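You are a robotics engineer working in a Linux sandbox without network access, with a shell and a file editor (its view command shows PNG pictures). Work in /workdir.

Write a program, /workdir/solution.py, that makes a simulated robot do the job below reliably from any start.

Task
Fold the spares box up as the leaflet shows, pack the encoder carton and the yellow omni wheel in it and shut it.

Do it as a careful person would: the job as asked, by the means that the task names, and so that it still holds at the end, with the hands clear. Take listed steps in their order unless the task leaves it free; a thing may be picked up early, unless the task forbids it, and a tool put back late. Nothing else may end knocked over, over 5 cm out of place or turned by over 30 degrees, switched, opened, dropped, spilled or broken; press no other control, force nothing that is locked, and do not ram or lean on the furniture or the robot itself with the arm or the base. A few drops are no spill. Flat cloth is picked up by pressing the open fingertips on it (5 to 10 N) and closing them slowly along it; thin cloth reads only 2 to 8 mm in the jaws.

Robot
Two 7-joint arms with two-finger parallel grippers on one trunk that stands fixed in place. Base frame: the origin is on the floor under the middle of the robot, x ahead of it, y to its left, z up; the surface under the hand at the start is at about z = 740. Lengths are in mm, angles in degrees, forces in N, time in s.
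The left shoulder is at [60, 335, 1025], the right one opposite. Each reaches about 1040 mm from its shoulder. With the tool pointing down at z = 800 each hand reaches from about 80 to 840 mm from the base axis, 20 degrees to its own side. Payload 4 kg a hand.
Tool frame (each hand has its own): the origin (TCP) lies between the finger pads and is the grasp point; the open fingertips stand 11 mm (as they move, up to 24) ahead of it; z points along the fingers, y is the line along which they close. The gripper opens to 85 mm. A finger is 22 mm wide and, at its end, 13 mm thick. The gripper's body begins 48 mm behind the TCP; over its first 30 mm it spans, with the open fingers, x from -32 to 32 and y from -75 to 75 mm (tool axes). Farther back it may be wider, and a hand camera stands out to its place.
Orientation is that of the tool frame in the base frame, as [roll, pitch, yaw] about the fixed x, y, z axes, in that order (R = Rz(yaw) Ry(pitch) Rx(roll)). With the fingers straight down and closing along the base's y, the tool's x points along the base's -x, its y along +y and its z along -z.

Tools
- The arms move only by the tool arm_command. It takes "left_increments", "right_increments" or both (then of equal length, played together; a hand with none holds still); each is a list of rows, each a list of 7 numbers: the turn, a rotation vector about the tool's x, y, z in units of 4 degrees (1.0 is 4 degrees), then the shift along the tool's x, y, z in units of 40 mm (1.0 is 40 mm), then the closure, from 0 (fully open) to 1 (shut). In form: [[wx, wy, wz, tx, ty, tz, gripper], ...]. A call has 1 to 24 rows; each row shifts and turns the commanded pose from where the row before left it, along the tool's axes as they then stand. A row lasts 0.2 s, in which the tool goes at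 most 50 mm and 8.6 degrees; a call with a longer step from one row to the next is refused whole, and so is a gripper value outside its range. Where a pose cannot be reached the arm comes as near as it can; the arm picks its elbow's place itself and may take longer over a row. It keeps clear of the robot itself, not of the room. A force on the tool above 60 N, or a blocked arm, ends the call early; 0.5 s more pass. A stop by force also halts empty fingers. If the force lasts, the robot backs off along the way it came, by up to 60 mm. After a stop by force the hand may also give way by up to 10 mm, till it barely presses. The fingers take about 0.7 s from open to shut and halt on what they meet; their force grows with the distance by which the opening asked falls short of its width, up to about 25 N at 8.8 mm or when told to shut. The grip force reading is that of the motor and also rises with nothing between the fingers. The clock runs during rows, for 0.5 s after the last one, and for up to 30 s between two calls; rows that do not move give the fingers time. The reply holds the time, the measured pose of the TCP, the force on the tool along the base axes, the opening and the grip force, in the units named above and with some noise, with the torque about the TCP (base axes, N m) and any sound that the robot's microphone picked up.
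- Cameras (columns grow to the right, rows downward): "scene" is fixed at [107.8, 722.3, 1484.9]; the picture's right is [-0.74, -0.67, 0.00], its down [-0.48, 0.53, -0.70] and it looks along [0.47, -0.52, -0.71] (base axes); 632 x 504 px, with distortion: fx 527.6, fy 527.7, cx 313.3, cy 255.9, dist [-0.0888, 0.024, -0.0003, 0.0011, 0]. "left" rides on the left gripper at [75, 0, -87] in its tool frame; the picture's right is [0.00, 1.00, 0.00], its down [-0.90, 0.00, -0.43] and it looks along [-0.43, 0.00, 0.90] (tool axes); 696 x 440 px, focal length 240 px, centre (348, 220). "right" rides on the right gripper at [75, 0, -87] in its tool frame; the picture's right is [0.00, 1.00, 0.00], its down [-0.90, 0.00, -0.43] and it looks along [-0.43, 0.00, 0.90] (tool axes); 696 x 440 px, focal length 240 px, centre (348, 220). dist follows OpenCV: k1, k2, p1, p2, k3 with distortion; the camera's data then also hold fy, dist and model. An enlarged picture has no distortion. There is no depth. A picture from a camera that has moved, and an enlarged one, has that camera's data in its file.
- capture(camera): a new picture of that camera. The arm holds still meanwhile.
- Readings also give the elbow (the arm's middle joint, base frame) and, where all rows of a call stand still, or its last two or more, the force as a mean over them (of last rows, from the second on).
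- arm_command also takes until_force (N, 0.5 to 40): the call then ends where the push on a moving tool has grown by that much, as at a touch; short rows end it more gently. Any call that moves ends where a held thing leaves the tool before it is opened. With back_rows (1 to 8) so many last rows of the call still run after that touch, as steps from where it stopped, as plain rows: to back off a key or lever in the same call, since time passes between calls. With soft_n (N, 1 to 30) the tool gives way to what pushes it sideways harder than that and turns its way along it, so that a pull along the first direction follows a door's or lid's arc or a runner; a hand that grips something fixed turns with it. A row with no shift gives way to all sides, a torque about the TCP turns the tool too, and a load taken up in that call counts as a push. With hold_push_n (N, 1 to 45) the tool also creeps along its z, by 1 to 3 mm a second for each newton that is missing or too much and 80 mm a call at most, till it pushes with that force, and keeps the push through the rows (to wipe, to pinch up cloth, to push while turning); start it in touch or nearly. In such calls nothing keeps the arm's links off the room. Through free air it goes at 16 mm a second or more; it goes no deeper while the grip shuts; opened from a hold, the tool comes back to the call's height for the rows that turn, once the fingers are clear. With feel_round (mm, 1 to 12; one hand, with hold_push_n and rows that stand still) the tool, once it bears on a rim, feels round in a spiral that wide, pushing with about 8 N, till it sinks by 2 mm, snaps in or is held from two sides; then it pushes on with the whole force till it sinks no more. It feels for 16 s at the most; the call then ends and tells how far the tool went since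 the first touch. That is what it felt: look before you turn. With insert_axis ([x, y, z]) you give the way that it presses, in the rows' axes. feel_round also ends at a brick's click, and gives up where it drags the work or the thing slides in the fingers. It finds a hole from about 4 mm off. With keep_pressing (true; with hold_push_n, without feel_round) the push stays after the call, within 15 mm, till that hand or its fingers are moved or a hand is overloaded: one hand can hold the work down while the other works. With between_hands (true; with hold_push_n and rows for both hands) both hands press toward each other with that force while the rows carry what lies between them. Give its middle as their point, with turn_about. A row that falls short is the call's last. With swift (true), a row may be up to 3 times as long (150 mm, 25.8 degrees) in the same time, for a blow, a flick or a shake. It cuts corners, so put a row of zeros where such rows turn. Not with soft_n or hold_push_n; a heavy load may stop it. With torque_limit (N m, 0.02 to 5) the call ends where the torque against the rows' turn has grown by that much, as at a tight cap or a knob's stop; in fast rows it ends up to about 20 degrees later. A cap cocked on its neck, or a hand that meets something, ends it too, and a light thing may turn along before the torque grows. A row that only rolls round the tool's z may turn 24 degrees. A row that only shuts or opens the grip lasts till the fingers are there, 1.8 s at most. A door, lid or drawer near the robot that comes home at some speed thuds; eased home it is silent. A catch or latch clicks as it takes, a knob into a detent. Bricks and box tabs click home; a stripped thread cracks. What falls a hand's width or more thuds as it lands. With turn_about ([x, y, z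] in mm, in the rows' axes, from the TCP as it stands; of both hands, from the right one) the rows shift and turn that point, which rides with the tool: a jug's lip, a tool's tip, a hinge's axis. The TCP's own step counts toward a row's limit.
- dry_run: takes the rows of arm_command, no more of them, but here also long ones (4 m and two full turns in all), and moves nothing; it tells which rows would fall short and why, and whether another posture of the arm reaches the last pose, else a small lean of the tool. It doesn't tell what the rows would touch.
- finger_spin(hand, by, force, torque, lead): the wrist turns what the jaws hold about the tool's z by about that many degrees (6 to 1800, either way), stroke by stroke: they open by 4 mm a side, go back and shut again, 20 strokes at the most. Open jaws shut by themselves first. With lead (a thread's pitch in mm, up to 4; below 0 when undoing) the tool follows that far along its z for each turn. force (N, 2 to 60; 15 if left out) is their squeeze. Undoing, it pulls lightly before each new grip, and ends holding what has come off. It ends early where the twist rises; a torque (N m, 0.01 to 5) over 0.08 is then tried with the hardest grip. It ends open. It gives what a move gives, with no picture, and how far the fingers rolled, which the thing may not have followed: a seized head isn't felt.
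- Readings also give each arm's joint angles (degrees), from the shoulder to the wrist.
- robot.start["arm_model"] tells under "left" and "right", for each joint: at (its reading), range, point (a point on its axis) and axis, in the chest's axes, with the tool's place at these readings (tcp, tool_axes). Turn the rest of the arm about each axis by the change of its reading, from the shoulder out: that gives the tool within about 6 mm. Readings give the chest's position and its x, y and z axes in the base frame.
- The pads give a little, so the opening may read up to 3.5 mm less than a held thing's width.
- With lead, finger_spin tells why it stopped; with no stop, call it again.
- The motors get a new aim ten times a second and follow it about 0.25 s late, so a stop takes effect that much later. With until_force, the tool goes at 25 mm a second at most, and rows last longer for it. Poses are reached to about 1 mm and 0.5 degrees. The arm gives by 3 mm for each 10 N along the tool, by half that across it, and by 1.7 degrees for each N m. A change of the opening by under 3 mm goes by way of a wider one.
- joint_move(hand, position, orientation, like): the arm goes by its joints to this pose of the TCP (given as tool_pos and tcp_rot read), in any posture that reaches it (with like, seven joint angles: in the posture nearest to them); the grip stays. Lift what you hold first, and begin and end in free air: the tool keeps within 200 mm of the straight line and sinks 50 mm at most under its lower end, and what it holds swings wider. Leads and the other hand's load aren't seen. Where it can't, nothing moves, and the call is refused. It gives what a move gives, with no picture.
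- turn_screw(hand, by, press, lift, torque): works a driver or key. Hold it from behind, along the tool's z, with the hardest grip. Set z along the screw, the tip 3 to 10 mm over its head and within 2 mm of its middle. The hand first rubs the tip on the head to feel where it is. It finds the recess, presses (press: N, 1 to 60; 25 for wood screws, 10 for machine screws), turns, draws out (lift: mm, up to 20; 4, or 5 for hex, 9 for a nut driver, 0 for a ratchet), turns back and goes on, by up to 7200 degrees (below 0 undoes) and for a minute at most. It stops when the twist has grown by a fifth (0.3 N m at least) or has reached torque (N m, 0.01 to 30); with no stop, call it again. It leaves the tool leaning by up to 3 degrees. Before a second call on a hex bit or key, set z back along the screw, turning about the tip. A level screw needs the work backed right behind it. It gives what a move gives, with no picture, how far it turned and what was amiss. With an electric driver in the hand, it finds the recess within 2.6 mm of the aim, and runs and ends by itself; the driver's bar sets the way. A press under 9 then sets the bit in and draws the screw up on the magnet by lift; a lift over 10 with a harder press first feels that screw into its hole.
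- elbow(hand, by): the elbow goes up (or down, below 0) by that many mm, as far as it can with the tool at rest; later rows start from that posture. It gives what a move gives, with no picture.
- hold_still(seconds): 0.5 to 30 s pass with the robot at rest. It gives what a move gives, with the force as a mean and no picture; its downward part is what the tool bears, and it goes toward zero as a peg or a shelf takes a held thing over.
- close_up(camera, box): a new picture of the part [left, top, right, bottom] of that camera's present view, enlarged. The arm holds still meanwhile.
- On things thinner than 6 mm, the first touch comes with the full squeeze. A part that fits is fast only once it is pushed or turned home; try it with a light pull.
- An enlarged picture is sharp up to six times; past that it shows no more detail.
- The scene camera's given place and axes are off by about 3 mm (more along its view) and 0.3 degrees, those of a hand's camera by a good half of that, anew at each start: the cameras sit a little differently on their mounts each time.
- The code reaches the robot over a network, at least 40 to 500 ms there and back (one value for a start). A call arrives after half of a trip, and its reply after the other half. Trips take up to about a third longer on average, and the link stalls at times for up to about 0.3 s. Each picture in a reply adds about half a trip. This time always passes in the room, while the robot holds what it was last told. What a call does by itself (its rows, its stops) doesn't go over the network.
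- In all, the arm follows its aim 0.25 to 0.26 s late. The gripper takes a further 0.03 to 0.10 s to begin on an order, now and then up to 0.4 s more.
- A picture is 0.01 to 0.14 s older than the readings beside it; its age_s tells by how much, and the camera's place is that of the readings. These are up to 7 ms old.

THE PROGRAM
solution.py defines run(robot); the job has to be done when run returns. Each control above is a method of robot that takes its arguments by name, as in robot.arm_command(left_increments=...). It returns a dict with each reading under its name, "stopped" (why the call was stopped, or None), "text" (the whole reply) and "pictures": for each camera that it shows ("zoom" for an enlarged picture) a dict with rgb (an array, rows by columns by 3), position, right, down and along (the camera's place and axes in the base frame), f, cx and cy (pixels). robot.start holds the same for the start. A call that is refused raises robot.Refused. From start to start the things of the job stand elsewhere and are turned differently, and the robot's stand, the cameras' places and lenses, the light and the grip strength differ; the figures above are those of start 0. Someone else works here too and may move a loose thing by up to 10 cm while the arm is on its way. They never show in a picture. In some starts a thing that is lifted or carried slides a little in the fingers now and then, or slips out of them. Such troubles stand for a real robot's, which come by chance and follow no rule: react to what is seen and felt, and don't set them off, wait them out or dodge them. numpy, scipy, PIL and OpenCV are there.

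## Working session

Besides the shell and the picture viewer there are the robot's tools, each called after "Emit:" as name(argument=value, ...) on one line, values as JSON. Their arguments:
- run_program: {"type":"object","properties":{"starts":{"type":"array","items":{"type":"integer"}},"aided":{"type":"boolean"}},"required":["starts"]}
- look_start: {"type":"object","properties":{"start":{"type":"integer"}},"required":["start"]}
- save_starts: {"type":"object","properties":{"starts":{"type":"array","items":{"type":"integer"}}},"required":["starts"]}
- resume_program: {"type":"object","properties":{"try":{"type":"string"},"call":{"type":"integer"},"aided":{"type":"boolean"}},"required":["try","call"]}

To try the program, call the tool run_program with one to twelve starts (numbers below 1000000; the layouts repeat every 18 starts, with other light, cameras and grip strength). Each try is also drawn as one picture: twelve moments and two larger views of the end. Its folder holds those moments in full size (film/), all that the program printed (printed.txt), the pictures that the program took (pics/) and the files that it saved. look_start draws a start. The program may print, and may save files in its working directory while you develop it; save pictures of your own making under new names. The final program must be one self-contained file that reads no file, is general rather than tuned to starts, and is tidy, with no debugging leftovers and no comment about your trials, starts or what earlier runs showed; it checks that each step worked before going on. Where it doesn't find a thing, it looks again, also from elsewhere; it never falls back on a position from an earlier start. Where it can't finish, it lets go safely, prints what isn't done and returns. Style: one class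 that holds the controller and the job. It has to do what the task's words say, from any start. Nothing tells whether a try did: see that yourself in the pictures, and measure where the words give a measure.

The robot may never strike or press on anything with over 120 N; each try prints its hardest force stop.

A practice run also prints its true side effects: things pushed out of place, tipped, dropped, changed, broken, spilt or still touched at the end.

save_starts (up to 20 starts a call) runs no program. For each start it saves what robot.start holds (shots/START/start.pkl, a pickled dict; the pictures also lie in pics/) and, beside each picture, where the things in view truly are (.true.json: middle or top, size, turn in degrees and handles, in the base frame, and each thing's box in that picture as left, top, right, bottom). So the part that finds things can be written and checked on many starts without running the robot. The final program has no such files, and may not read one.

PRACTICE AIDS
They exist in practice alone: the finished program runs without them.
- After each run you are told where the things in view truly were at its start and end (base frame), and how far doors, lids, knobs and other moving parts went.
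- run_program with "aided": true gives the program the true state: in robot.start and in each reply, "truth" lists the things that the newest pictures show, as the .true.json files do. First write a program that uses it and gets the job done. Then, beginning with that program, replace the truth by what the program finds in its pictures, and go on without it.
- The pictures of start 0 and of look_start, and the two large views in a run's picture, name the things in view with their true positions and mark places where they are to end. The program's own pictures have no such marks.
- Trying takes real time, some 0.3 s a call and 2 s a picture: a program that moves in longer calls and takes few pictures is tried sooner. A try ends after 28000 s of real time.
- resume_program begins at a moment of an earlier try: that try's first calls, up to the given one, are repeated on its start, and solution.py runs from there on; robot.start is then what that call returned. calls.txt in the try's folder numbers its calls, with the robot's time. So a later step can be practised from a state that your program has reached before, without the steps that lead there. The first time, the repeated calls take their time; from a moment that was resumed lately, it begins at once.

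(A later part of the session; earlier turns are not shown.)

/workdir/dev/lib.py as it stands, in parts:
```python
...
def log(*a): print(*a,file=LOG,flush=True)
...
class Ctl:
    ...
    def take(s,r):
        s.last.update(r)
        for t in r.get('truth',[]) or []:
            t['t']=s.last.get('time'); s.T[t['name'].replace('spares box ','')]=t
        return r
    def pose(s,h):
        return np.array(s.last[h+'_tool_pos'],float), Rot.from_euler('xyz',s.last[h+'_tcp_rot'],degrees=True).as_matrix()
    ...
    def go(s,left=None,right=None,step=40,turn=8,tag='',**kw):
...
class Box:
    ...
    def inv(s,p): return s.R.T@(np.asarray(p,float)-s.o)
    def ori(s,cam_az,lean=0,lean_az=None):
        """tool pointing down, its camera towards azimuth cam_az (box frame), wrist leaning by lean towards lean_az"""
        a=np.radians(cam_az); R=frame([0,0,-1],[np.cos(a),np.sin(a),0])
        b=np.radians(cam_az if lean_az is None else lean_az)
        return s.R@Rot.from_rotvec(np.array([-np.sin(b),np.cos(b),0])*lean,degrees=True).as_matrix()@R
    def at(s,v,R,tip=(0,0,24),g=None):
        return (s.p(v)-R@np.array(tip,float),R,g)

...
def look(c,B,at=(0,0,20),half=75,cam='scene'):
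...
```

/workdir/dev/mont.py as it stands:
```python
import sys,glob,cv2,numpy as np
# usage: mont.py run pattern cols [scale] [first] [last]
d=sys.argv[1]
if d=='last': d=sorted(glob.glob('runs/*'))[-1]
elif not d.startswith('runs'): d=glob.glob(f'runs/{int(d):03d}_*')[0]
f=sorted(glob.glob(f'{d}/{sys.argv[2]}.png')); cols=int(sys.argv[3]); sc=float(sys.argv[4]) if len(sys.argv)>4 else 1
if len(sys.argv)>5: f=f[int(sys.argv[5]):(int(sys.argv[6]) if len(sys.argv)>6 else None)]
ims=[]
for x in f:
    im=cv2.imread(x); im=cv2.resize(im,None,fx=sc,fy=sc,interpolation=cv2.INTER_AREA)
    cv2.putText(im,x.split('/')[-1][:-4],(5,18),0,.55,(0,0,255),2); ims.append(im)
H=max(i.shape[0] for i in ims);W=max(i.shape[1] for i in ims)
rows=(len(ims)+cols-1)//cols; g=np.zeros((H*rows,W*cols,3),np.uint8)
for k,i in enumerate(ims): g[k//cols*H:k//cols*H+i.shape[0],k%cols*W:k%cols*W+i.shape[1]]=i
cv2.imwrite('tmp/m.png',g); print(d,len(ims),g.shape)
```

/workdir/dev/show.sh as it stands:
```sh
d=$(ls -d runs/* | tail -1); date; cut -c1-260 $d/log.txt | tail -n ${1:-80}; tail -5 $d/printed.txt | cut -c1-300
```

Emit:
resume_program(try="005_start4", call=12, aided=true)

```text
start 4: the program ran to its end; ended at 23 s after 3 calls; force stops 0; side effects: pk box is still touched; picture: runs/007_start4/film.png
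truly, at the start (base frame, mm): spares box middle [522.0, 66.0, 741.0], turned -26.0 degrees; encoder carton middle [387.0, 325.0, 749.0], turned 167.0 degrees; spares box inside top [522.0, 67.0, 743.0], turned -26.0 degrees; yellow omni wheel middle [442.0, -159.0, 748.0], turned 131.0 degrees; spares box left lid wing middle [507.0, 249.0, 741.0], turned to 0.0 degrees (shut 90.0, open 0.0); spares box left back ear middle [463.0, 184.0, 741.0], turned to 0.0 degrees (shut 90.0, open 0.0); spares box lid middle [590.0, 205.0, 741.0], turned to -0.0 degrees (shut 90.0, open 0.0); spares box back wall middle [557.0, 138.0, 741.0], turned to -0.0 degrees (shut 90.0, open 0.0); spares box lid flap middle [621.0, 269.0, 741.0], turned to 0.0 degrees (shut 90.0, open 0.0); spares box inner wall middle [463.0, -54.0, 741.0], turned to 0.0 degrees (shut 90.0, open 0.0); spares box left side middle [427.0, 112.0, 741.0], turned to -0.0 degrees (shut 90.0, open 0.0); spares box wall top middle [475.0, -30.0, 741.0], turned to -0.0 degrees (shut 90.0, open 0.0); spares box front wall middle [486.0, -6.0, 741.0], turned to -0.0 degrees (shut 90.0, open 0.0); spares box left front ear middle [391.0, 38.0, 741.0], turned to -0.0 degrees (shut 90.0, open 0.0); spares box right front ear middle [580.0, -54.0, 741.0], turned to -0.0 degrees (shut 90.0, open 0.0); spares box right lid wing middle [675.0, 166.0, 741.0], turned to 0.0 degrees (shut 90.0, open 0.0)
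truly, at the end (base frame, mm): spares box middle [523.0, 64.0, 741.0], turned -26.0 degrees; encoder carton middle [387.0, 325.0, 749.0], turned 167.0 degrees; spares box inside top [524.0, 65.0, 743.0], turned -26.0 degrees; yellow omni wheel middle [442.0, -159.0, 748.0], turned 131.0 degrees; spares box left side middle [428.0, 109.0, 742.0], turned to 0.0 degrees (shut 90.0, open 0.0); spares box back wall middle [558.0, 136.0, 741.0], turned to 0.1 degrees (shut 90.0, open 0.0); spares box right side middle [618.0, 18.0, 741.0], turned to 0.1 degrees (shut 90.0, open 0.0); spares box right back ear middle [652.0, 90.0, 742.0], turned to 0.1 degrees (shut 90.0, open 0.0); spares box left back ear middle [463.0, 181.0, 741.0], turned to 0.1 degrees (shut 90.0, open 0.0); spares box left front ear middle [393.0, 35.0, 742.0], turned to -0.0 degrees (shut 90.0, open 0.0); spares box lid middle [591.0, 203.0, 742.0], turned to -0.0 degrees (shut 90.0, open 0.0); spares box front wall middle [488.0, -9.0, 742.0], turned to -0.0 degrees (shut 90.0, open 0.0); spares box right lid wing middle [676.0, 165.0, 742.0], turned to -0.0 degrees (shut 90.0, open 0.0); spares box right front ear middle [582.0, -56.0, 742.0], turned to -0.0 degrees (shut 90.0, open 0.0); spares box wall top middle [477.0, -33.0, 742.0], turned to -0.0 degrees (shut 90.0, open 0.0); spares box left lid wing middle [507.0, 247.0, 742.0], turned to -0.0 degrees (shut 90.0, open 0.0)
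truly, parts that move: spares box left lid wing turns from 90 (shut) to 0 (open) degrees: 0 at the start, 0 to 0 on the way, -0 at the end; spares box left back ear turns from 90 (shut) to 0 (open) degrees: 0 at the start, 0 to 0.1 on the way, 0.1 at the end; spares box lid turns from 90 (shut) to 0 (open) degrees: -0 at the start, -0 to -0 on the way, -0 at the end; spares box back wall turns from 90 (shut) to 0 (open) degrees: -0 at the start, -0 to 0.1 on the way, 0.1 at the end; spares box lid flap turns from 90 (shut) to 0 (open) degrees: 0 at the start, 0 to 0 on the way, 0 at the end; spares box inner wall turns from 90 (shut) to 0 (open) degrees: 0 at the start, 0 to 0 on the way, 0 at the end; spares box left side turns from 90 (shut) to 0 (open) degrees: -0 at the start, -0 to 0.1 on the way, 0 at the end; spares box wall top turns from 90 (shut) to 0 (open) degrees: -0 at the start, -0 to -0 on the way, -0 at the end
```

```bash
cd /workdir; sh dev/show.sh; python3 dev/mont.py last 'pics/*zoom' 4 .5
```

```text
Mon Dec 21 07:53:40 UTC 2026
pre t=22.5 right err [ 0.4 -0.1 -0.4] [ 0.  -0.  -0.1] F [0.1, 0.9, 0.1] w 0.1 
[ 0.3 -0.   0.4] [-130.1    0.1   40.5]
    >> BW=0 LBE=0 RBE=0 RS=0 [523.0, 64.0, 741.0] -26.0 0
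runs/007_start4 1 (252, 1264, 3)
```

View /workdir/tmp/m.png

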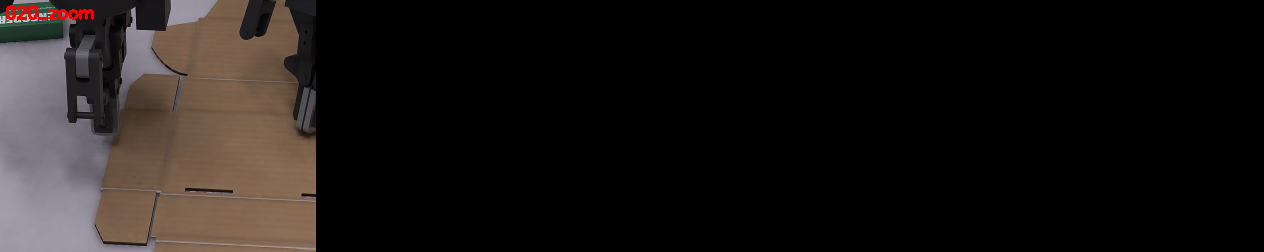

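```bash
cd /workdir; cat > dev/e3.py <<'EOF'
def run(robot):
    c=Ctl(robot); B=Box(522,66,-26)
    RW=B.ori(90,3,180); z0=0.6; x0=-128.5
    s=np.sign((B.R.T@RW[:,1])[0])*-1
    tip=(0,s*42.6,11)
    def P(x,z): return B.at((x,0,z),RW,tip,0.)
    def F(): return B.R.T@c.last['right_mean force'], B.inv(c.pose('right')[0]+c.pose('right')[1]@tip)
    c.go(right=[(c.cmd['right'][0]+[0,0,40],),P(-136,30),P(-136,6)],tag='go')
    c.go(right=[P(-136,-3)],until_force=3,step=2,tag='touch'); c.cmd['right']=c.pose('right')
    z0=B.inv(c.pose('right')[0]+c.pose('right')[1]@tip)[2]+.3; log('z0',z0)
    arc=lambda th,d:P(x0+d+47*(1-np.cos(np.radians(th))),z0+47*np.sin(np.radians(th)))
    c.go(right=[arc(0,-2),arc(0,1),arc(0,4),arc(0,4),arc(0,4)],tag='pre'); log(F())
    c.go(right=[arc(4,4),arc(8,4.5),arc(14,5),arc(20,5),arc(20,5),arc(20,5)],tag='pre'); log(F())
    look(c,B,(-90,0,20),100)
    if c.T['left side']['now']<10: return
    c.go(right=[arc(28,5),arc(36,5),arc(45,5),arc(45,5),arc(45,5)],tag='pre'); log(F())
    look(c,B,(-90,0,20),100)
    for th in (70,90,110,125):
        t=np.radians(th); r=36
        x=-81.5-r*np.cos(t)-1.5; z=1.5+r*np.sin(t)
        if th<90: x=-81.5-47*np.cos(t)-1.5; z=36
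        c.go(right=[P(x,z)]*3,step=8,tag=f'th{th}'); log(F())
        look(c,B,(-90,0,20),100)
        c.go(right=[P(-125,z)],step=25,tag=f'rel')
        look(c,B,(-90,0,20),100)
    c.take(robot.hold_still(seconds=5)); look(c,B,(-90,0,20),100)
EOF
cat dev/lib.py dev/e3.py > solution.py
```

```text
(no output)
```

Emit:
resume_program(try="005_start4", call=11, aided=true)

```text
start 4: the program ran to its end; ended at 27 s after 6 calls; force stops 0; side effects: pk box is still touched; picture: runs/008_start4/film.png
truly, at the start (base frame, mm): spares box middle [522.0, 66.0, 741.0], turned -26.0 degrees; encoder carton middle [387.0, 325.0, 749.0], turned 167.0 degrees; spares box inside top [522.0, 67.0, 743.0], turned -26.0 degrees; yellow omni wheel middle [442.0, -159.0, 748.0], turned 131.0 degrees; spares box left lid wing middle [507.0, 249.0, 741.0], turned to 0.0 degrees (shut 90.0, open 0.0); spares box left back ear middle [463.0, 184.0, 741.0], turned to 0.0 degrees (shut 90.0, open 0.0); spares box lid middle [590.0, 205.0, 741.0], turned to -0.0 degrees (shut 90.0, open 0.0); spares box back wall middle [557.0, 138.0, 741.0], turned to -0.0 degrees (shut 90.0, open 0.0); spares box lid flap middle [621.0, 269.0, 741.0], turned to 0.0 degrees (shut 90.0, open 0.0); spares box inner wall middle [463.0, -54.0, 741.0], turned to 0.0 degrees (shut 90.0, open 0.0); spares box left side middle [427.0, 112.0, 741.0], turned to -0.0 degrees (shut 90.0, open 0.0); spares box wall top middle [475.0, -30.0, 741.0], turned to -0.0 degrees (shut 90.0, open 0.0); spares box front wall middle [486.0, -6.0, 741.0], turned to -0.0 degrees (shut 90.0, open 0.0); spares box left front ear middle [391.0, 38.0, 741.0], turned to -0.0 degrees (shut 90.0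, open 0.0); spares box right front ear middle [580.0, -54.0, 741.0], turned to -0.0 degrees (shut 90.0, open 0.0); spares box right lid wing middle [675.0, 166.0, 741.0], turned to 0.0 degrees (shut 90.0, open 0.0)
truly, at the end (base frame, mm): spares box middle [522.0, 65.0, 741.0], turned -26.0 degrees; encoder carton middle [387.0, 325.0, 749.0], turned 167.0 degrees; spares box inside top [523.0, 67.0, 743.0], turned -26.0 degrees; yellow omni wheel middle [442.0, -159.0, 748.0], turned 131.0 degrees; spares box left side middle [427.0, 112.0, 742.0], turned to 0.0 degrees (shut 90.0, open 0.0); spares box back wall middle [557.0, 138.0, 741.0], turned to 0.1 degrees (shut 90.0, open 0.0); spares box right side middle [616.0, 19.0, 741.0], turned to 0.1 degrees (shut 90.0, open 0.0); spares box right back ear middle [651.0, 91.0, 741.0], turned to 0.1 degrees (shut 90.0, open 0.0); spares box left back ear middle [463.0, 183.0, 742.0], turned to 0.1 degrees (shut 90.0, open 0.0); spares box left front ear middle [391.0, 38.0, 742.0], turned to -0.0 degrees (shut 90.0, open 0.0); spares box front wall middle [487.0, -7.0, 742.0], turned to -0.0 degrees (shut 90.0, open 0.0); spares box lid middle [590.0, 205.0, 742.0], turned to -0.0 degrees (shut 90.0, open 0.0); spares box wall top middle [475.0, -31.0, 742.0], turned to -0.0 degrees (shut 90.0, open 0.0); spares box right lid wing middle [676.0, 166.0, 742.0], turned to -0.0 degrees (shut 90.0, open 0.0); spares box right front ear middle [580.0, -55.0, 742.0], turned to -0.0 degrees (shut 90.0, open 0.0); spares box inner wall middle [463.0, -55.0, 742.0], turned to -0.0 degrees (shut 90.0, open 0.0)
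truly, parts that move: spares box left lid wing turns from 90 (shut) to 0 (open) degrees: 0 at the start, 0 to 0 on the way, -0 at the end; spares box left back ear turns from 90 (shut) to 0 (open) degrees: 0 at the start, 0 to 0.1 on the way, 0.1 at the end; spares box lid turns from 90 (shut) to 0 (open) degrees: -0 at the start, -0 to -0 on the way, -0 at the end; spares box back wall turns from 90 (shut) to 0 (open) degrees: -0 at the start, -0 to 0.1 on the way, 0.1 at the end; spares box lid flap turns from 90 (shut) to 0 (open) degrees: 0 at the start, 0 to 0 on the way, 0 at the end; spares box inner wall turns from 90 (shut) to 0 (open) degrees: 0 at the start, 0 to 0 on the way, -0 at the end; spares box left side turns from 90 (shut) to 0 (open) degrees: -0 at the start, -0 to -0 on the way, 0 at the end; spares box wall top turns from 90 (shut) to 0 (open) degrees: -0 at the start, -0 to -0 on the way, -0 at the end
```

```bash
cd /workdir; sh dev/show.sh; python3 dev/mont.py last 'pics/*zoom' 4 .5
```

```text
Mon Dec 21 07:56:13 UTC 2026
go t=21.7 right err [ 0.4  0.4 -0.1] [-0.   0.1  0.1] F [-0.5, -0.3, -0.2] w 85.3 
touch t=23.4 right err [-0.5  0.4  3.1] [0.1 0.2 0.2] F [0.3, -0.5, 0.5] w 85.3 stopped in row 5 (right hand): the force on the tool changed by as muc
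z0 0.5321322959510326
pre t=25.0 right err [0.1 0.7 1.9] [ 0.3 -0.1 -0.2] F [-1.6, 0.7, 3.2] w 85.3 
(array([-1.8,  0.7,  3.9]), array([-124.7,    0.9,    2.4]))
pre t=26.7 right err [ 0.9 -0.4 -0.5] [-0.  -0.3 -0.2] F [0.3, 0.7, -0.2] w 85.3 
(array([-0.3,  0.1,  0.4]), array([-119.6,    0.2,   15.9]))
    >> BW=0 LBE=0 RBE=0 RS=0 [522.0, 65.0, 741.0] -26.0 0
runs/008_start4 2 (252, 1264, 3)
```

View /workdir/tmp/m.png

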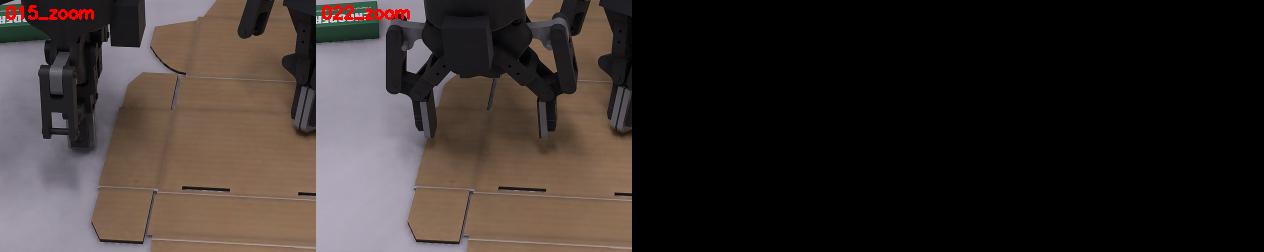

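```bash
cd /workdir; cat > dev/e3.py <<'EOF'
def run(robot):
    c=Ctl(robot); B=Box(522,65.5,-26)
    RW=B.ori(90,3,180); x0=-128.5
    s=np.sign((B.R.T@RW[:,1])[0])*-1
    tip=(0,s*42.6,11)
    def P(x,z): return B.at((x,0,z),RW,tip,0.)
    def F(): return B.R.T@c.last['right_mean force'], B.inv(c.pose('right')[0]+c.pose('right')[1]@tip)
    c.report=lambda *a:None
    c.cmd['right']=c.pose('right'); log(F if 0 else '')
    for x,z in [(-133,0),(-133,-.7),(-131,-.7),(-129,-.7),(-128,-.7),(-127,-.7),(-126,-.7),(-125,-.7),(-124,-.7),(-123,-.7),(-122,-.7)]:
        c.go(right=[P(x,z)]*3); log(x,z,*F())
        if x in(-126,-122): look(c,B,(-128,0,3),25)
        if F()[0][0]<-7: break
    for dz in (.5,2,4,6,9,12,16):
        c.go(right=[P(x+47-np.sqrt(47**2-dz**2),dz)]*3); log(dz,*F())
    look(c,B,(-128,0,3),40)
EOF
cat dev/lib.py dev/e3.py > solution.py; cat runs/008_start4/calls.txt | tail -8
```

```text
10 18.2 s arm_command
11 18.2 s close_up
12 21.7 s arm_command
13 23.4 s arm_command
14 25.0 s arm_command
15 26.7 s arm_command
16 26.8 s capture
17 26.9 s close_up
```

Emit:
resume_program(try="008_start4", call=14, aided=true)

```text
start 4: the program ran to its end; ended at 45 s after 20 calls; force stops 0; side effects: pk box is still touched; pk box left side is still touched; picture: runs/009_start4/film.png
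truly, at the start (base frame, mm): spares box middle [522.0, 66.0, 741.0], turned -26.0 degrees; encoder carton middle [387.0, 325.0, 749.0], turned 167.0 degrees; spares box inside top [522.0, 67.0, 743.0], turned -26.0 degrees; yellow omni wheel middle [442.0, -159.0, 748.0], turned 131.0 degrees; spares box left lid wing middle [507.0, 249.0, 741.0], turned to 0.0 degrees (shut 90.0, open 0.0); spares box left back ear middle [463.0, 184.0, 741.0], turned to 0.0 degrees (shut 90.0, open 0.0); spares box lid middle [590.0, 205.0, 741.0], turned to -0.0 degrees (shut 90.0, open 0.0); spares box back wall middle [557.0, 138.0, 741.0], turned to -0.0 degrees (shut 90.0, open 0.0); spares box lid flap middle [621.0, 269.0, 741.0], turned to 0.0 degrees (shut 90.0, open 0.0); spares box inner wall middle [463.0, -54.0, 741.0], turned to 0.0 degrees (shut 90.0, open 0.0); spares box left side middle [427.0, 112.0, 741.0], turned to -0.0 degrees (shut 90.0, open 0.0); spares box wall top middle [475.0, -30.0, 741.0], turned to -0.0 degrees (shut 90.0, open 0.0); spares box front wall middle [486.0, -6.0, 741.0], turned to -0.0 degrees (shut 90.0, open 0.0); spares box left front ear middle [391.0, 38.0, 741.0], turned to -0.0 degrees (shut 90.0, open 0.0); spares box right front ear middle [580.0, -54.0, 741.0], turned to -0.0 degrees (shut 90.0, open 0.0); spares box right lid wing middle [675.0, 166.0, 741.0], turned to 0.0 degrees (shut 90.0, open 0.0)
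truly, at the end (base frame, mm): spares box middle [524.0, 62.0, 741.0], turned -26.0 degrees; encoder carton middle [387.0, 325.0, 749.0], turned 167.0 degrees; spares box inside top [525.0, 64.0, 743.0], turned -26.0 degrees; yellow omni wheel middle [442.0, -159.0, 748.0], turned 131.0 degrees; spares box left side middle [430.0, 108.0, 748.0], turned to 16.1 degrees (shut 90.0, open 0.0); spares box back wall middle [559.0, 135.0, 741.0], turned to 0.1 degrees (shut 90.0, open 0.0); spares box left back ear middle [465.0, 179.0, 748.0], turned to 0.1 degrees (shut 90.0, open 0.0); spares box right side middle [619.0, 17.0, 741.0], turned to 0.1 degrees (shut 90.0, open 0.0); spares box right back ear middle [654.0, 89.0, 742.0], turned to 0.1 degrees (shut 90.0, open 0.0); spares box left front ear middle [395.0, 33.0, 748.0], turned to -0.0 degrees (shut 90.0, open 0.0); spares box front wall middle [490.0, -10.0, 742.0], turned to -0.0 degrees (shut 90.0, open 0.0); spares box lid middle [592.0, 202.0, 742.0], turned to -0.0 degrees (shut 90.0, open 0.0); spares box right lid wing middle [677.0, 164.0, 742.0], turned to -0.0 degrees (shut 90.0, open 0.0); spares box wall top middle [478.0, -34.0, 742.0], turned to -0.0 degrees (shut 90.0, open 0.0); spares box right front ear middle [583.0, -57.0, 742.0], turned to -0.0 degrees (shut 90.0, open 0.0); spares box left lid wing middle [508.0, 245.0, 742.0], turned to -0.0 degrees (shut 90.0, open 0.0)
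truly, parts that move: spares box left lid wing turns from 90 (shut) to 0 (open) degrees: 0 at the start, 0 to 0 on the way, -0 at the end; spares box left back ear turns from 90 (shut) to 0 (open) degrees: 0 at the start, 0 to 0.1 on the way, 0.1 at the end; spares box lid turns from 90 (shut) to 0 (open) degrees: -0 at the start, -0 to -0 on the way, -0 at the end; spares box back wall turns from 90 (shut) to 0 (open) degrees: -0 at the start, -0 to 0.1 on the way, 0.1 at the end; spares box lid flap turns from 90 (shut) to 0 (open) degrees: 0 at the start, 0 to 0 on the way, 0 at the end; spares box inner wall turns from 90 (shut) to 0 (open) degrees: 0 at the start, 0 to 0 on the way, 0 at the end; spares box left side turns from 90 (shut) to 0 (open) degrees: -0 at the start, -0 to 16.1 on the way, 16.1 at the end; spares box wall top turns from 90 (shut) to 0 (open) degrees: -0 at the start, -0 to -0 on the way, -0 at the end
```

```bash
cd /workdir; sh dev/show.sh; python3 dev/mont.py last 'pics/*zoom' 4 .7
```

```text
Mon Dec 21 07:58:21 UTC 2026

-133 0 [0.2 0.3 0.5] [-129.4    0.5    0.1]
-133 -0.7 [ 0.1 -0.1  1.2] [-129.5    0.5    0.1]
-131 -0.7 [-1.4 -0.4  2.1] [-128.3    0.6    0.2]
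-129 -0.7 [-3.1 -0.7  2.8] [-127.2    0.9    0.1]
-128 -0.7 [-4.3 -1.1  3.1] [-127.1    1.     0. ]
-127 -0.7 [-5.1 -1.   3. ] [-127.     0.9   -0.1]
-126 -0.7 [-6.1 -1.2  3.2] [-127.     0.9    0. ]
    >> BW=0 LBE=0 RBE=0 RS=0 [523.0, 64.0, 741.0] -26.0 0
-125 -0.7 [-5.8 -1.4  3.5] [-126.8    0.9    0. ]
-124 -0.7 [-6.8 -0.1  3.1] [-126.4    0.7    0.1]
-123 -0.7 [-7.9 -0.3  3. ] [-125.9    0.5    0.1]
0.5 [-7.7 -2.   2.5] [-125.8    0.5    0.3]
2 [-7.9 -1.1  0.2] [-125.1   -0.1    0.4]
4 [-6.8 -0.5  0.2] [-124.8   -0.2    1.9]
6 [-6.9 -1.1 -0.2] [-124.6   -0.4    3.7]
9 [-6.7 -0.4 -0.8] [-124.    -0.8    6.8]
12 [-6.9 -1.1 -1.3] [-123.3   -0.8    9.4]
16 [-6.9 -1.6 -1.1] [-122.5   -0.9   13.2]
    >> BW=0 LBE=0 LS=16 RBE=0 RS=0 [524.0, 62.0, 741.0] -26.0 0
runs/009_start4 2 (353, 1768, 3)
```

View /workdir/tmp/m.png

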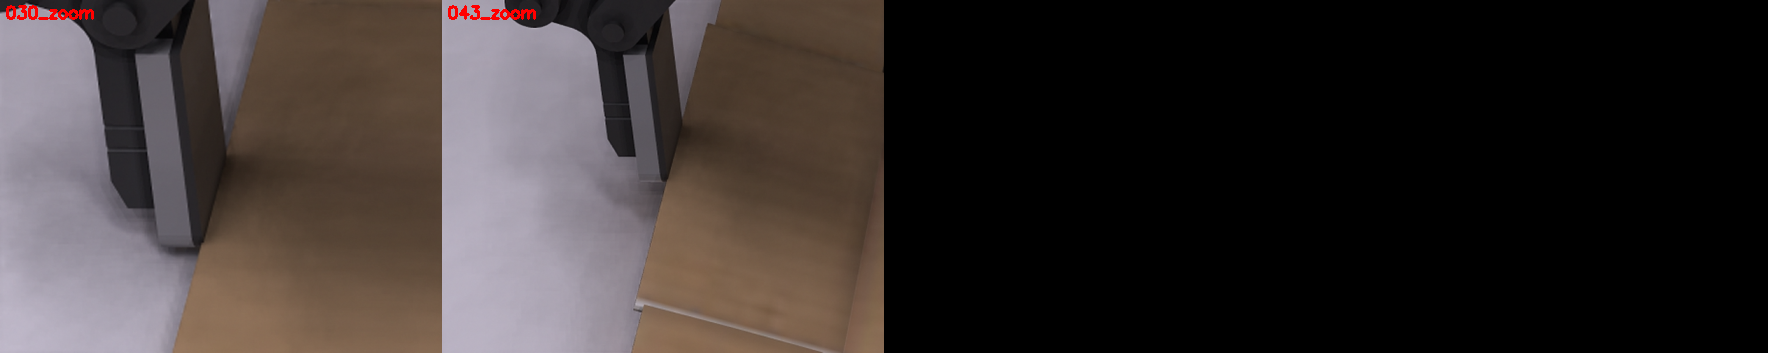

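```bash
cd /workdir; cat > dev/e3.py <<'EOF'
def run(robot):
    c=Ctl(robot); B=Box(522,65.5,-26)
    RW=B.ori(90,3,180); x0=-128.5; z0=0
    s=np.sign((B.R.T@RW[:,1])[0])*-1
    tip=(0,s*42.6,11)
    def P(x,z): return B.at((x,0,z),RW,tip,0.)
    def F(): return B.R.T@c.last['right_mean force'], B.inv(c.pose('right')[0]+c.pose('right')[1]@tip)
    c.report=lambda *a:None
    log(B.inv(c.pose('right')[0]+c.pose('right')[1]@tip))
    arc=lambda th,d:P(x0+d+47*(1-np.cos(np.radians(th))),z0+47*np.sin(np.radians(th)))
    c.go(right=[P(-134,-2.5),P(-130,-2.5),P(-127,-2.5),P(-124,-2.5),P(-121,-2.5),P(-121,-2.5),P(-121,-2.5)]); log(*F())
    c.go(right=[arc(1,7),arc(4,7),arc(8,7),arc(14,7),arc(20,7),arc(26,7),arc(26,7),arc(26,7)],tag='pre'); log(*F())
    look(c,B,(-90,0,20),100)
    if c.T['left side']['now']<10: return
    c.go(right=[arc(36,7),arc(45,7),arc(45,7),arc(45,7)],tag='pre'); log(*F())
    look(c,B,(-90,0,20),100)
    for th in (70,90,110,125,140):
        t=np.radians(th); r=36
        x=-81.5-r*np.cos(t)-1.5+3; z=1.5+r*np.sin(t)
        if th<90: x=-81.5-47*np.cos(t)-1.5+3; z=36
        c.go(right=[P(x,z)]*3,step=10,tag=f'th{th}'); log(th,*F())
        look(c,B,(-90,0,20),100)
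        c.go(right=[P(x-30,z+3)],step=25,tag=f'rel')
        look(c,B,(-90,0,20),100)
    c.go(right=[P(x-50,z+3)],step=25,tag=f'rel')
    c.take(robot.hold_still(seconds=8)); look(c,B,(-90,0,20),100)
EOF
cat dev/lib.py dev/e3.py > solution.py
```

```text
(no output)
```

Emit:
resume_program(try="008_start4", call=13, aided=true)

```text
start 4: the program ran to its end; ended at 28 s after 4 calls; force stops 0; side effects: pk box is still touched; picture: runs/010_start4/film.png
truly, at the start (base frame, mm): spares box middle [522.0, 66.0, 741.0], turned -26.0 degrees; encoder carton middle [387.0, 325.0, 749.0], turned 167.0 degrees; spares box inside top [522.0, 67.0, 743.0], turned -26.0 degrees; yellow omni wheel middle [442.0, -159.0, 748.0], turned 131.0 degrees; spares box left lid wing middle [507.0, 249.0, 741.0], turned to 0.0 degrees (shut 90.0, open 0.0); spares box left back ear middle [463.0, 184.0, 741.0], turned to 0.0 degrees (shut 90.0, open 0.0); spares box lid middle [590.0, 205.0, 741.0], turned to -0.0 degrees (shut 90.0, open 0.0); spares box back wall middle [557.0, 138.0, 741.0], turned to -0.0 degrees (shut 90.0, open 0.0); spares box lid flap middle [621.0, 269.0, 741.0], turned to 0.0 degrees (shut 90.0, open 0.0); spares box inner wall middle [463.0, -54.0, 741.0], turned to 0.0 degrees (shut 90.0, open 0.0); spares box left side middle [427.0, 112.0, 741.0], turned to -0.0 degrees (shut 90.0, open 0.0); spares box wall top middle [475.0, -30.0, 741.0], turned to -0.0 degrees (shut 90.0, open 0.0); spares box front wall middle [486.0, -6.0, 741.0], turned to -0.0 degrees (shut 90.0, open 0.0); spares box left front ear middle [391.0, 38.0, 741.0], turned to -0.0 degrees (shut 90.0, open 0.0); spares box right front ear middle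 [580.0, -54.0, 741.0], turned to -0.0 degrees (shut 90.0, open 0.0); spares box right lid wing middle [675.0, 166.0, 741.0], turned to 0.0 degrees (shut 90.0, open 0.0)
truly, at the end (base frame, mm): spares box middle [524.0, 63.0, 741.0], turned -26.0 degrees; encoder carton middle [387.0, 325.0, 749.0], turned 167.0 degrees; spares box inside top [525.0, 65.0, 743.0], turned -26.0 degrees; yellow omni wheel middle [442.0, -159.0, 748.0], turned 131.0 degrees; spares box left side middle [429.0, 109.0, 742.0], turned to 2.0 degrees (shut 90.0, open 0.0); spares box back wall middle [559.0, 135.0, 741.0], turned to 0.1 degrees (shut 90.0, open 0.0); spares box right side middle [619.0, 17.0, 742.0], turned to 0.1 degrees (shut 90.0, open 0.0); spares box right back ear middle [653.0, 89.0, 742.0], turned to 0.1 degrees (shut 90.0, open 0.0); spares box left back ear middle [464.0, 180.0, 742.0], turned to 0.1 degrees (shut 90.0, open 0.0); spares box left front ear middle [394.0, 35.0, 742.0], turned to -0.0 degrees (shut 90.0, open 0.0); spares box front wall middle [489.0, -9.0, 742.0], turned to -0.0 degrees (shut 90.0, open 0.0); spares box lid middle [592.0, 203.0, 742.0], turned to -0.1 degrees (shut 90.0, open 0.0); spares box wall top middle [477.0, -33.0, 742.0], turned to -0.0 degrees (shut 90.0, open 0.0); spares box right lid wing middle [677.0, 164.0, 742.0], turned to -0.0 degrees (shut 90.0, open 0.0); spares box right front ear middle [583.0, -57.0, 742.0], turned to -0.0 degrees (shut 90.0, open 0.0); spares box inner wall middle [466.0, -57.0, 742.0], turned to -0.0 degrees (shut 90.0, open 0.0)
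truly, parts that move: spares box left lid wing turns from 90 (shut) to 0 (open) degrees: 0 at the start, 0 to 0 on the way, -0 at the end; spares box left back ear turns from 90 (shut) to 0 (open) degrees: 0 at the start, 0 to 0.1 on the way, 0.1 at the end; spares box lid turns from 90 (shut) to 0 (open) degrees: -0 at the start, -0.1 to -0 on the way, -0.1 at the end; spares box back wall turns from 90 (shut) to 0 (open) degrees: -0 at the start, -0 to 0.1 on the way, 0.1 at the end; spares box lid flap turns from 90 (shut) to 0 (open) degrees: 0 at the start, 0 to 0 on the way, 0 at the end; spares box inner wall turns from 90 (shut) to 0 (open) degrees: 0 at the start, 0 to 0 on the way, -0 at the end; spares box left side turns from 90 (shut) to 0 (open) degrees: -0 at the start, -0 to 2 on the way, 2 at the end; spares box wall top turns from 90 (shut) to 0 (open) degrees: -0 at the start, -0 to -0 on the way, -0 at the end
```

```bash
cd /workdir; sh dev/show.sh; python3 dev/mont.py last 'pics/*zoom' 5 .45 1
```

```text
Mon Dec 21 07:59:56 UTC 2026
[-137.     0.4    0.3]
[-8.2 -1.   6.1] [-127.     0.1   -0.1]
[-0.1 -0.2 -0. ] [-115.4   -0.6   19.3]
    >> BW=0 LBE=0 LS=2 L=-0 RBE=0 RS=0 [524.0, 63.0, 741.0] -26.0 0Traceback (most recent call last):
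  File "/workdir/dev/mont.py", line 12, in <module>
    H=max(i.shape[0] for i in ims);W=max(i.shape[1] for i in ims)
ValueError: max() iterable argument is empty
```

View /workdir/tmp/m.png

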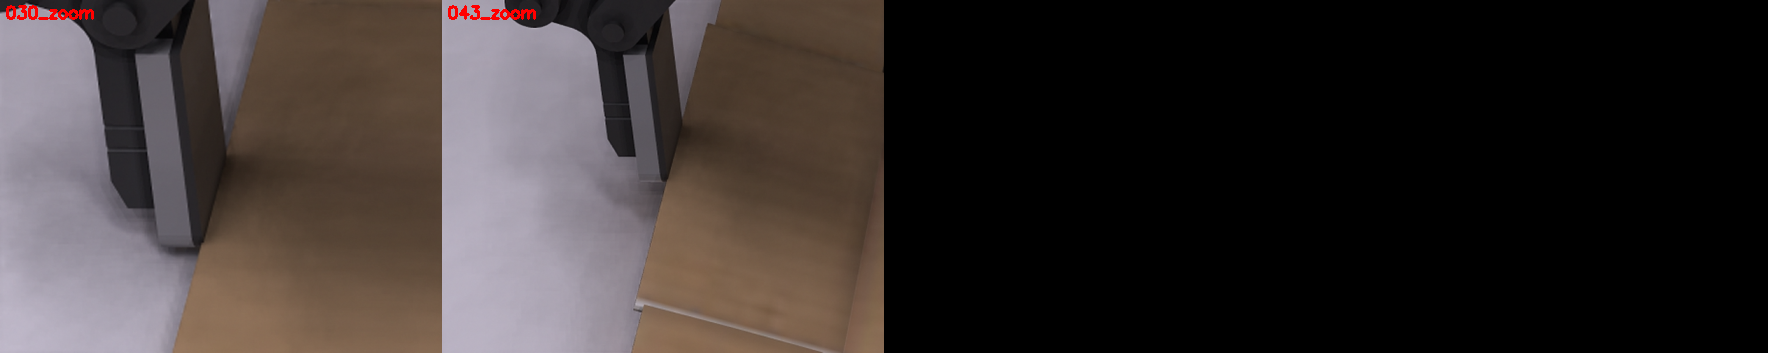

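```bash
cd /workdir; cat > dev/e3.py <<'EOF'
def run(robot):
    c=Ctl(robot); B=Box(522,65.5,-26)
    RW=B.ori(90,3,180); x0=-128.5; z0=0
    s=np.sign((B.R.T@RW[:,1])[0])*-1
    tip=(0,s*42.6,11)
    def P(x,z): return B.at((x,0,z),RW,tip,0.)
    def F(): return B.R.T@c.last['right_mean force'], B.inv(c.pose('right')[0]+c.pose('right')[1]@tip)
    c.report=lambda *a:None
    log(c.last['left_wrist_force'],c.pose('left')[0])
    c.go(left=[(c.cmd['left'][0]+[0,0,-5],)]*3); log(c.last['left_mean force'],c.pose('left')[0])
    def arc(th,d):
        t=np.radians(th); return P(-81.5-(47-d)*np.cos(t),(47-d*.5)*np.sin(t))
    c.go(right=[P(-134,-2.5),P(-130,-2.5),P(-126,-2.5),P(-122,-2.5),P(-118,-2.5),P(-116,-2.5),P(-116,-2.5),P(-116,-2.5)]); log(*F())
    for th in (6,12,20,30,45):
        c.go(right=[arc(th,13)]*3,step=4); log(th,*F())
        if th in (20,45):
            look(c,B,(-90,0,20),100)
            if c.T['left side']['now']<10: return
    for th in (70,90,110,125,140):
        t=np.radians(th); r=36
        x=-81.5-r*np.cos(t)-1.5+6; z=1.5+r*np.sin(t)
        if th<90: x=-81.5-47*np.cos(t)-1.5+6; z=36
        c.go(right=[P(x,z)]*3,step=10,tag=f'th{th}'); log(th,*F())
        look(c,B,(-90,0,20),100)
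        c.go(right=[P(x-35,z+3)],step=25,tag=f'rel')
        look(c,B,(-90,0,20),100)
    c.go(right=[P(x-50,z+3)],step=25,tag=f'rel')
    c.take(robot.hold_still(seconds=8)); look(c,B,(-90,0,20),100)
EOF
cat dev/lib.py dev/e3.py > solution.py
```

```text
(no output)
```

Emit:
resume_program(try="008_start4", call=13, aided=true)

```text
start 4: the program ran to its end; ended at 60 s after 33 calls; force stops 0; side effects: pk box is still touched; picture: runs/011_start4/film.png
truly, at the start (base frame, mm): spares box middle [522.0, 66.0, 741.0], turned -26.0 degrees; encoder carton middle [387.0, 325.0, 749.0], turned 167.0 degrees; spares box inside top [522.0, 67.0, 743.0], turned -26.0 degrees; yellow omni wheel middle [442.0, -159.0, 748.0], turned 131.0 degrees; spares box left lid wing middle [507.0, 249.0, 741.0], turned to 0.0 degrees (shut 90.0, open 0.0); spares box left back ear middle [463.0, 184.0, 741.0], turned to 0.0 degrees (shut 90.0, open 0.0); spares box lid middle [590.0, 205.0, 741.0], turned to -0.0 degrees (shut 90.0, open 0.0); spares box back wall middle [557.0, 138.0, 741.0], turned to -0.0 degrees (shut 90.0, open 0.0); spares box lid flap middle [621.0, 269.0, 741.0], turned to 0.0 degrees (shut 90.0, open 0.0); spares box inner wall middle [463.0, -54.0, 741.0], turned to 0.0 degrees (shut 90.0, open 0.0); spares box left side middle [427.0, 112.0, 741.0], turned to -0.0 degrees (shut 90.0, open 0.0); spares box wall top middle [475.0, -30.0, 741.0], turned to -0.0 degrees (shut 90.0, open 0.0); spares box front wall middle [486.0, -6.0, 741.0], turned to -0.0 degrees (shut 90.0, open 0.0); spares box left front ear middle [391.0, 38.0, 741.0], turned to -0.0 degrees (shut 90.0, open 0.0); spares box right front ear middle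 [580.0, -54.0, 741.0], turned to -0.0 degrees (shut 90.0, open 0.0); spares box right lid wing middle [675.0, 166.0, 741.0], turned to 0.0 degrees (shut 90.0, open 0.0)
truly, at the end (base frame, mm): spares box middle [526.0, 62.0, 741.0], turned -26.0 degrees; encoder carton middle [387.0, 325.0, 749.0], turned 167.0 degrees; spares box inside top [527.0, 63.0, 743.0], turned -26.0 degrees; yellow omni wheel middle [442.0, -159.0, 748.0], turned 131.0 degrees; spares box left side middle [434.0, 106.0, 752.0], turned to 27.4 degrees (shut 90.0, open 0.0); spares box back wall middle [561.0, 134.0, 741.0], turned to 0.2 degrees (shut 90.0, open 0.0); spares box right side middle [621.0, 16.0, 742.0], turned to 0.2 degrees (shut 90.0, open 0.0); spares box right back ear middle [655.0, 88.0, 742.0], turned to 0.2 degrees (shut 90.0, open 0.0); spares box left back ear middle [468.0, 178.0, 752.0], turned to 0.1 degrees (shut 90.0, open 0.0); spares box left front ear middle [398.0, 32.0, 752.0], turned to -0.0 degrees (shut 90.0, open 0.0); spares box front wall middle [491.0, -11.0, 742.0], turned to -0.0 degrees (shut 90.0, open 0.0); spares box lid middle [593.0, 201.0, 742.0], turned to -0.2 degrees (shut 90.0, open 0.0); spares box wall top middle [479.0, -35.0, 742.0], turned to -0.0 degrees (shut 90.0, open 0.0); spares box right lid wing middle [679.0, 163.0, 742.0], turned to 0.0 degrees (shut 90.0, open 0.0); spares box right front ear middle [585.0, -58.0, 742.0], turned to -0.0 degrees (shut 90.0, open 0.0); spares box inner wall middle [468.0, -59.0, 742.0], turned to -0.0 degrees (shut 90.0, open 0.0)
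truly, parts that move: spares box left lid wing turns from 90 (shut) to 0 (open) degrees: 0 at the start, 0 to 0 on the way, -0 at the end; spares box left back ear turns from 90 (shut) to 0 (open) degrees: 0 at the start, 0 to 0.1 on the way, 0.1 at the end; spares box lid turns from 90 (shut) to 0 (open) degrees: -0 at the start, -0.2 to -0 on the way, -0.2 at the end; spares box back wall turns from 90 (shut) to 0 (open) degrees: -0 at the start, -0 to 0.2 on the way, 0.2 at the end; spares box lid flap turns from 90 (shut) to 0 (open) degrees: 0 at the start, 0 to 0 on the way, 0 at the end; spares box inner wall turns from 90 (shut) to 0 (open) degrees: 0 at the start, 0 to 0 on the way, -0 at the end; spares box left side turns from 90 (shut) to 0 (open) degrees: -0 at the start, -0 to 60 on the way, 27.4 at the end; spares box wall top turns from 90 (shut) to 0 (open) degrees: -0 at the start, -0 to -0 on the way, -0 at the end
```

```bash
cd /workdir; sh dev/show.sh; python3 dev/mont.py last 'pics/*zoom' 5 .45
```

```text
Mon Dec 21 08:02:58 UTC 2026
[-1.1, 5.7, 19.6] [568.6  85.4 768.6]
[-4.34, 7.24, 27.89] [568.6  85.3 768.5]
[-11.1  -1.1   4.4] [-124.4    0.2   -0.1]
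6 [-9.9 -1.5 -0.1] [-122.9   -0.8    2.8]
12 [-9.5 -1.9 -0.4] [-122.4   -0.6    6.3]
20 [-9.5 -1.5 -0.6] [-121.    -0.8   11.7]
    >> BW=0 LBE=0 LS=15 L=-0 RBE=0 RS=0 [526.0, 62.0, 741.0] -26.0 0
30 [-9.6 -1.4  1. ] [-118.    -0.9   19.1]
45 [-8.6 -2.6  2.8] [-111.6   -1.    29.3]
    >> BW=0 LBE=0 LS=39 L=-0 RBE=0 RS=0 [526.0, 62.0, 741.0] -26.0 0
70 [-8.9 -4.2  8.6] [-98.6  -0.6  40.4]
    >> BW=0 LBE=0 LS=60 L=-0 RBE=0 RS=0 [526.0, 62.0, 741.0] -26.0 0
    >> BW=0 LBE=0 LS=28 L=-0 RBE=0 RS=0 [526.0, 62.0, 741.0] -26.0 0
90 [-0.  -0.  -0.6] [-76.1  -0.4  37.1]
    >> BW=0 LBE=0 LS=28 L=-0 RBE=0 RS=0 [526.0, 62.0, 741.0] -26.0 0
    >> BW=0 LBE=0 LS=28 L=-0 RBE=0 RS=0 [526.0, 62.0, 741.0] -26.0 0
110 [-0.5 -0.2  0.5] [-63.9  -0.2  35. ]
    >> BW=0 LBE=0 LS=28 L=-0 RBE=0 RS=0 [526.0, 62.0, 741.0] -26.0 0
    >> BW=0 LBE=0 LS=28 L=-0 RBE=0 RS=0 [526.0, 62.0, 741.0] -26.0 0
125 [-6.3 -1.2  1.9] [-59.1   1.1  30.5]
    >> BW=0 LBE=0 LS=28 L=-0 RBE=0 RS=0 [526.0, 62.0, 741.0] -26.0 0
    >> BW=0 LBE=0 LS=28 L=-0 RBE=0 RS=0 [526.0, 62.0, 741.0] -26.0 0
140 [-11.4  -1.6   4.4] [-54.9   1.   25.2]
    >> BW=0 LBE=0 LS=27 L=-0 RBE=0 RS=0 [526.0, 62.0, 741.0] -26.0 0
    >> BW=0 LBE=0 LS=27 L=-0 RBE=0 RS=0 [526.0, 62.0, 741.0] -26.0 0
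    >> BW=0 LBE=0 LS=27 L=-0 RBE=0 RS=0 [526.0, 62.0, 741.0] -26.0 0
runs/011_start4 13 (681, 1420, 3)
```

View /workdir/tmp/m.png

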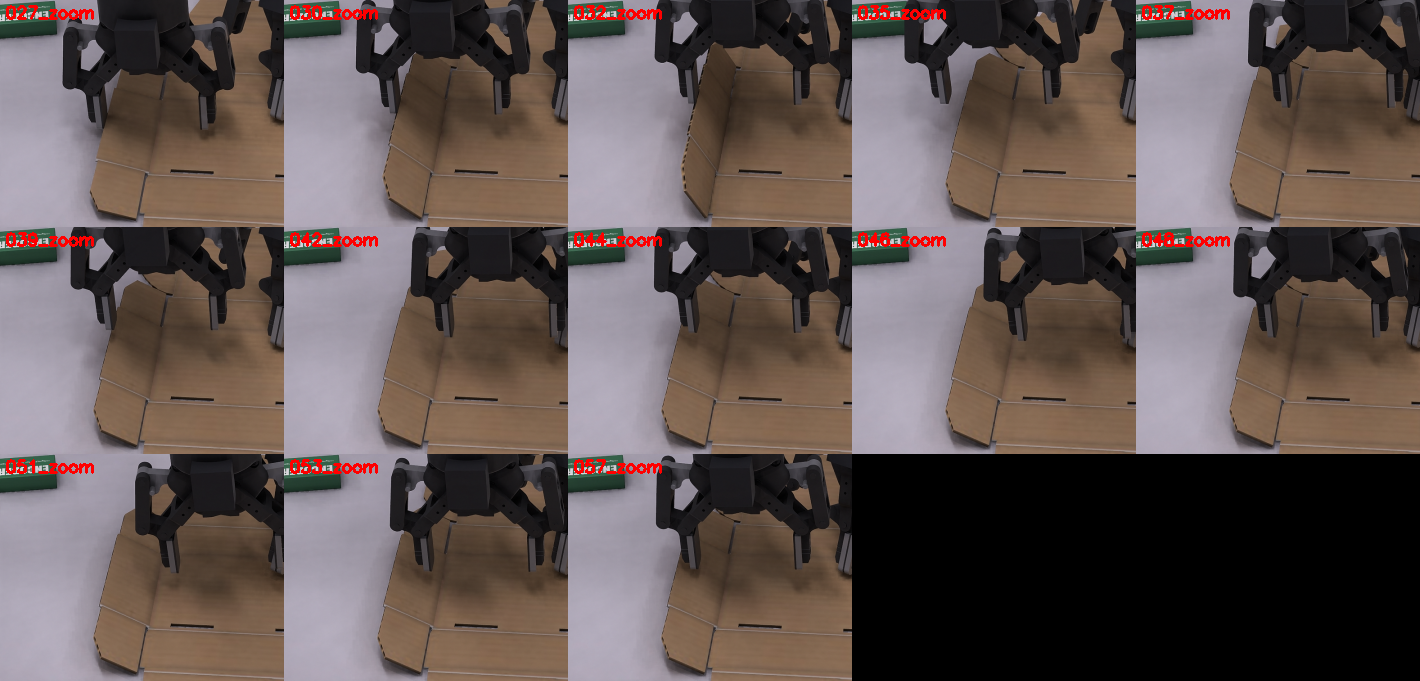

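```bash
cd /workdir; cat >> dev/lib.py <<'EOF'

def tipz(w):
    """how far the finger tips stand ahead of the TCP at opening w"""
    return 11+np.sqrt(57.15**2-(w/2-5.2)**2)-np.sqrt(57.15**2-(42.6-5.2)**2)
EOF
cat > dev/e3.py <<'EOF'
def run(robot):
    c=Ctl(robot); B=Box(522,65.5,-26)
    c.report=lambda *a:None
    RH=B.ori(0,15)
    c.go(left=[(c.cmd['left'][0]+[0,0,30],),B.at((62,0,30),RH),B.at((62,0,8),RH),B.at((62,0,-14),RH),(None,),(None,)]); log(c.last['left_mean force'])
    def P(x,z,w=85.2,lean=3):
        return B.at((x,0,z),B.ori(90,lean,180),(0,s*w/2,tipz(w)),1-w/85.2)
    RW=B.ori(90,3,180)
    s=np.sign((B.R.T@RW[:,1])[0])*-1
    def F():
        w=c.last['right_width']; return B.R.T@c.last['right_mean force'], B.inv(c.pose('right')[0]+c.pose('right')[1]@(0,s*w/2,tipz(w))),w
    def arc(th,d,w=85.2,lean=3):
        t=np.radians(th); return P(-81.5-(47-d)*np.cos(t),(47-d*.5)*np.sin(t),w,lean)
    c.go(right=[P(-134,-2.5),P(-130,-2.5),P(-126,-2.5),P(-122,-2.5),P(-118,-2.5),P(-116,-2.5),P(-116,-2.5)]+[arc(t,13) for t in (3,8,14,21,29,37,45,45,45)]); log(*F())
    look(c,B,(-70,0,20),80)
    if c.T['left side']['now']<10: return
    c.go(right=[P(-125,30),P(-132,14,30,20),(None,),(None,),(None,)],step=15); log(*F())
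    look(c,B,(-70,0,20),80)
    for th in (90,115,135,155,170):
        def A(a,r=37):
            t=np.radians(a); return P(-79-r*np.cos(t),1.5+r*np.sin(t)*min(1,.35+a/140),30,20)
        r0=c.T['left side']['now']
        c.go(right=[A(a) for a in np.linspace(r0,th+6,int((th-r0)/12)+2)]+[(None,)]*2,step=10,tag=f'th{th}'); log(th,*F())
        look(c,B,(-70,0,20),80)
        c.go(right=[A(a) for a in np.linspace(th,th*.45-5,5)]+[(None,)],step=25,tag=f'rel'); log(*F())
        look(c,B,(-70,0,20),80)
    c.take(robot.hold_still(seconds=8)); look(c,B,(-70,0,20),80)
EOF
cat dev/lib.py dev/e3.py > solution.py
```

```text
(no output)
```

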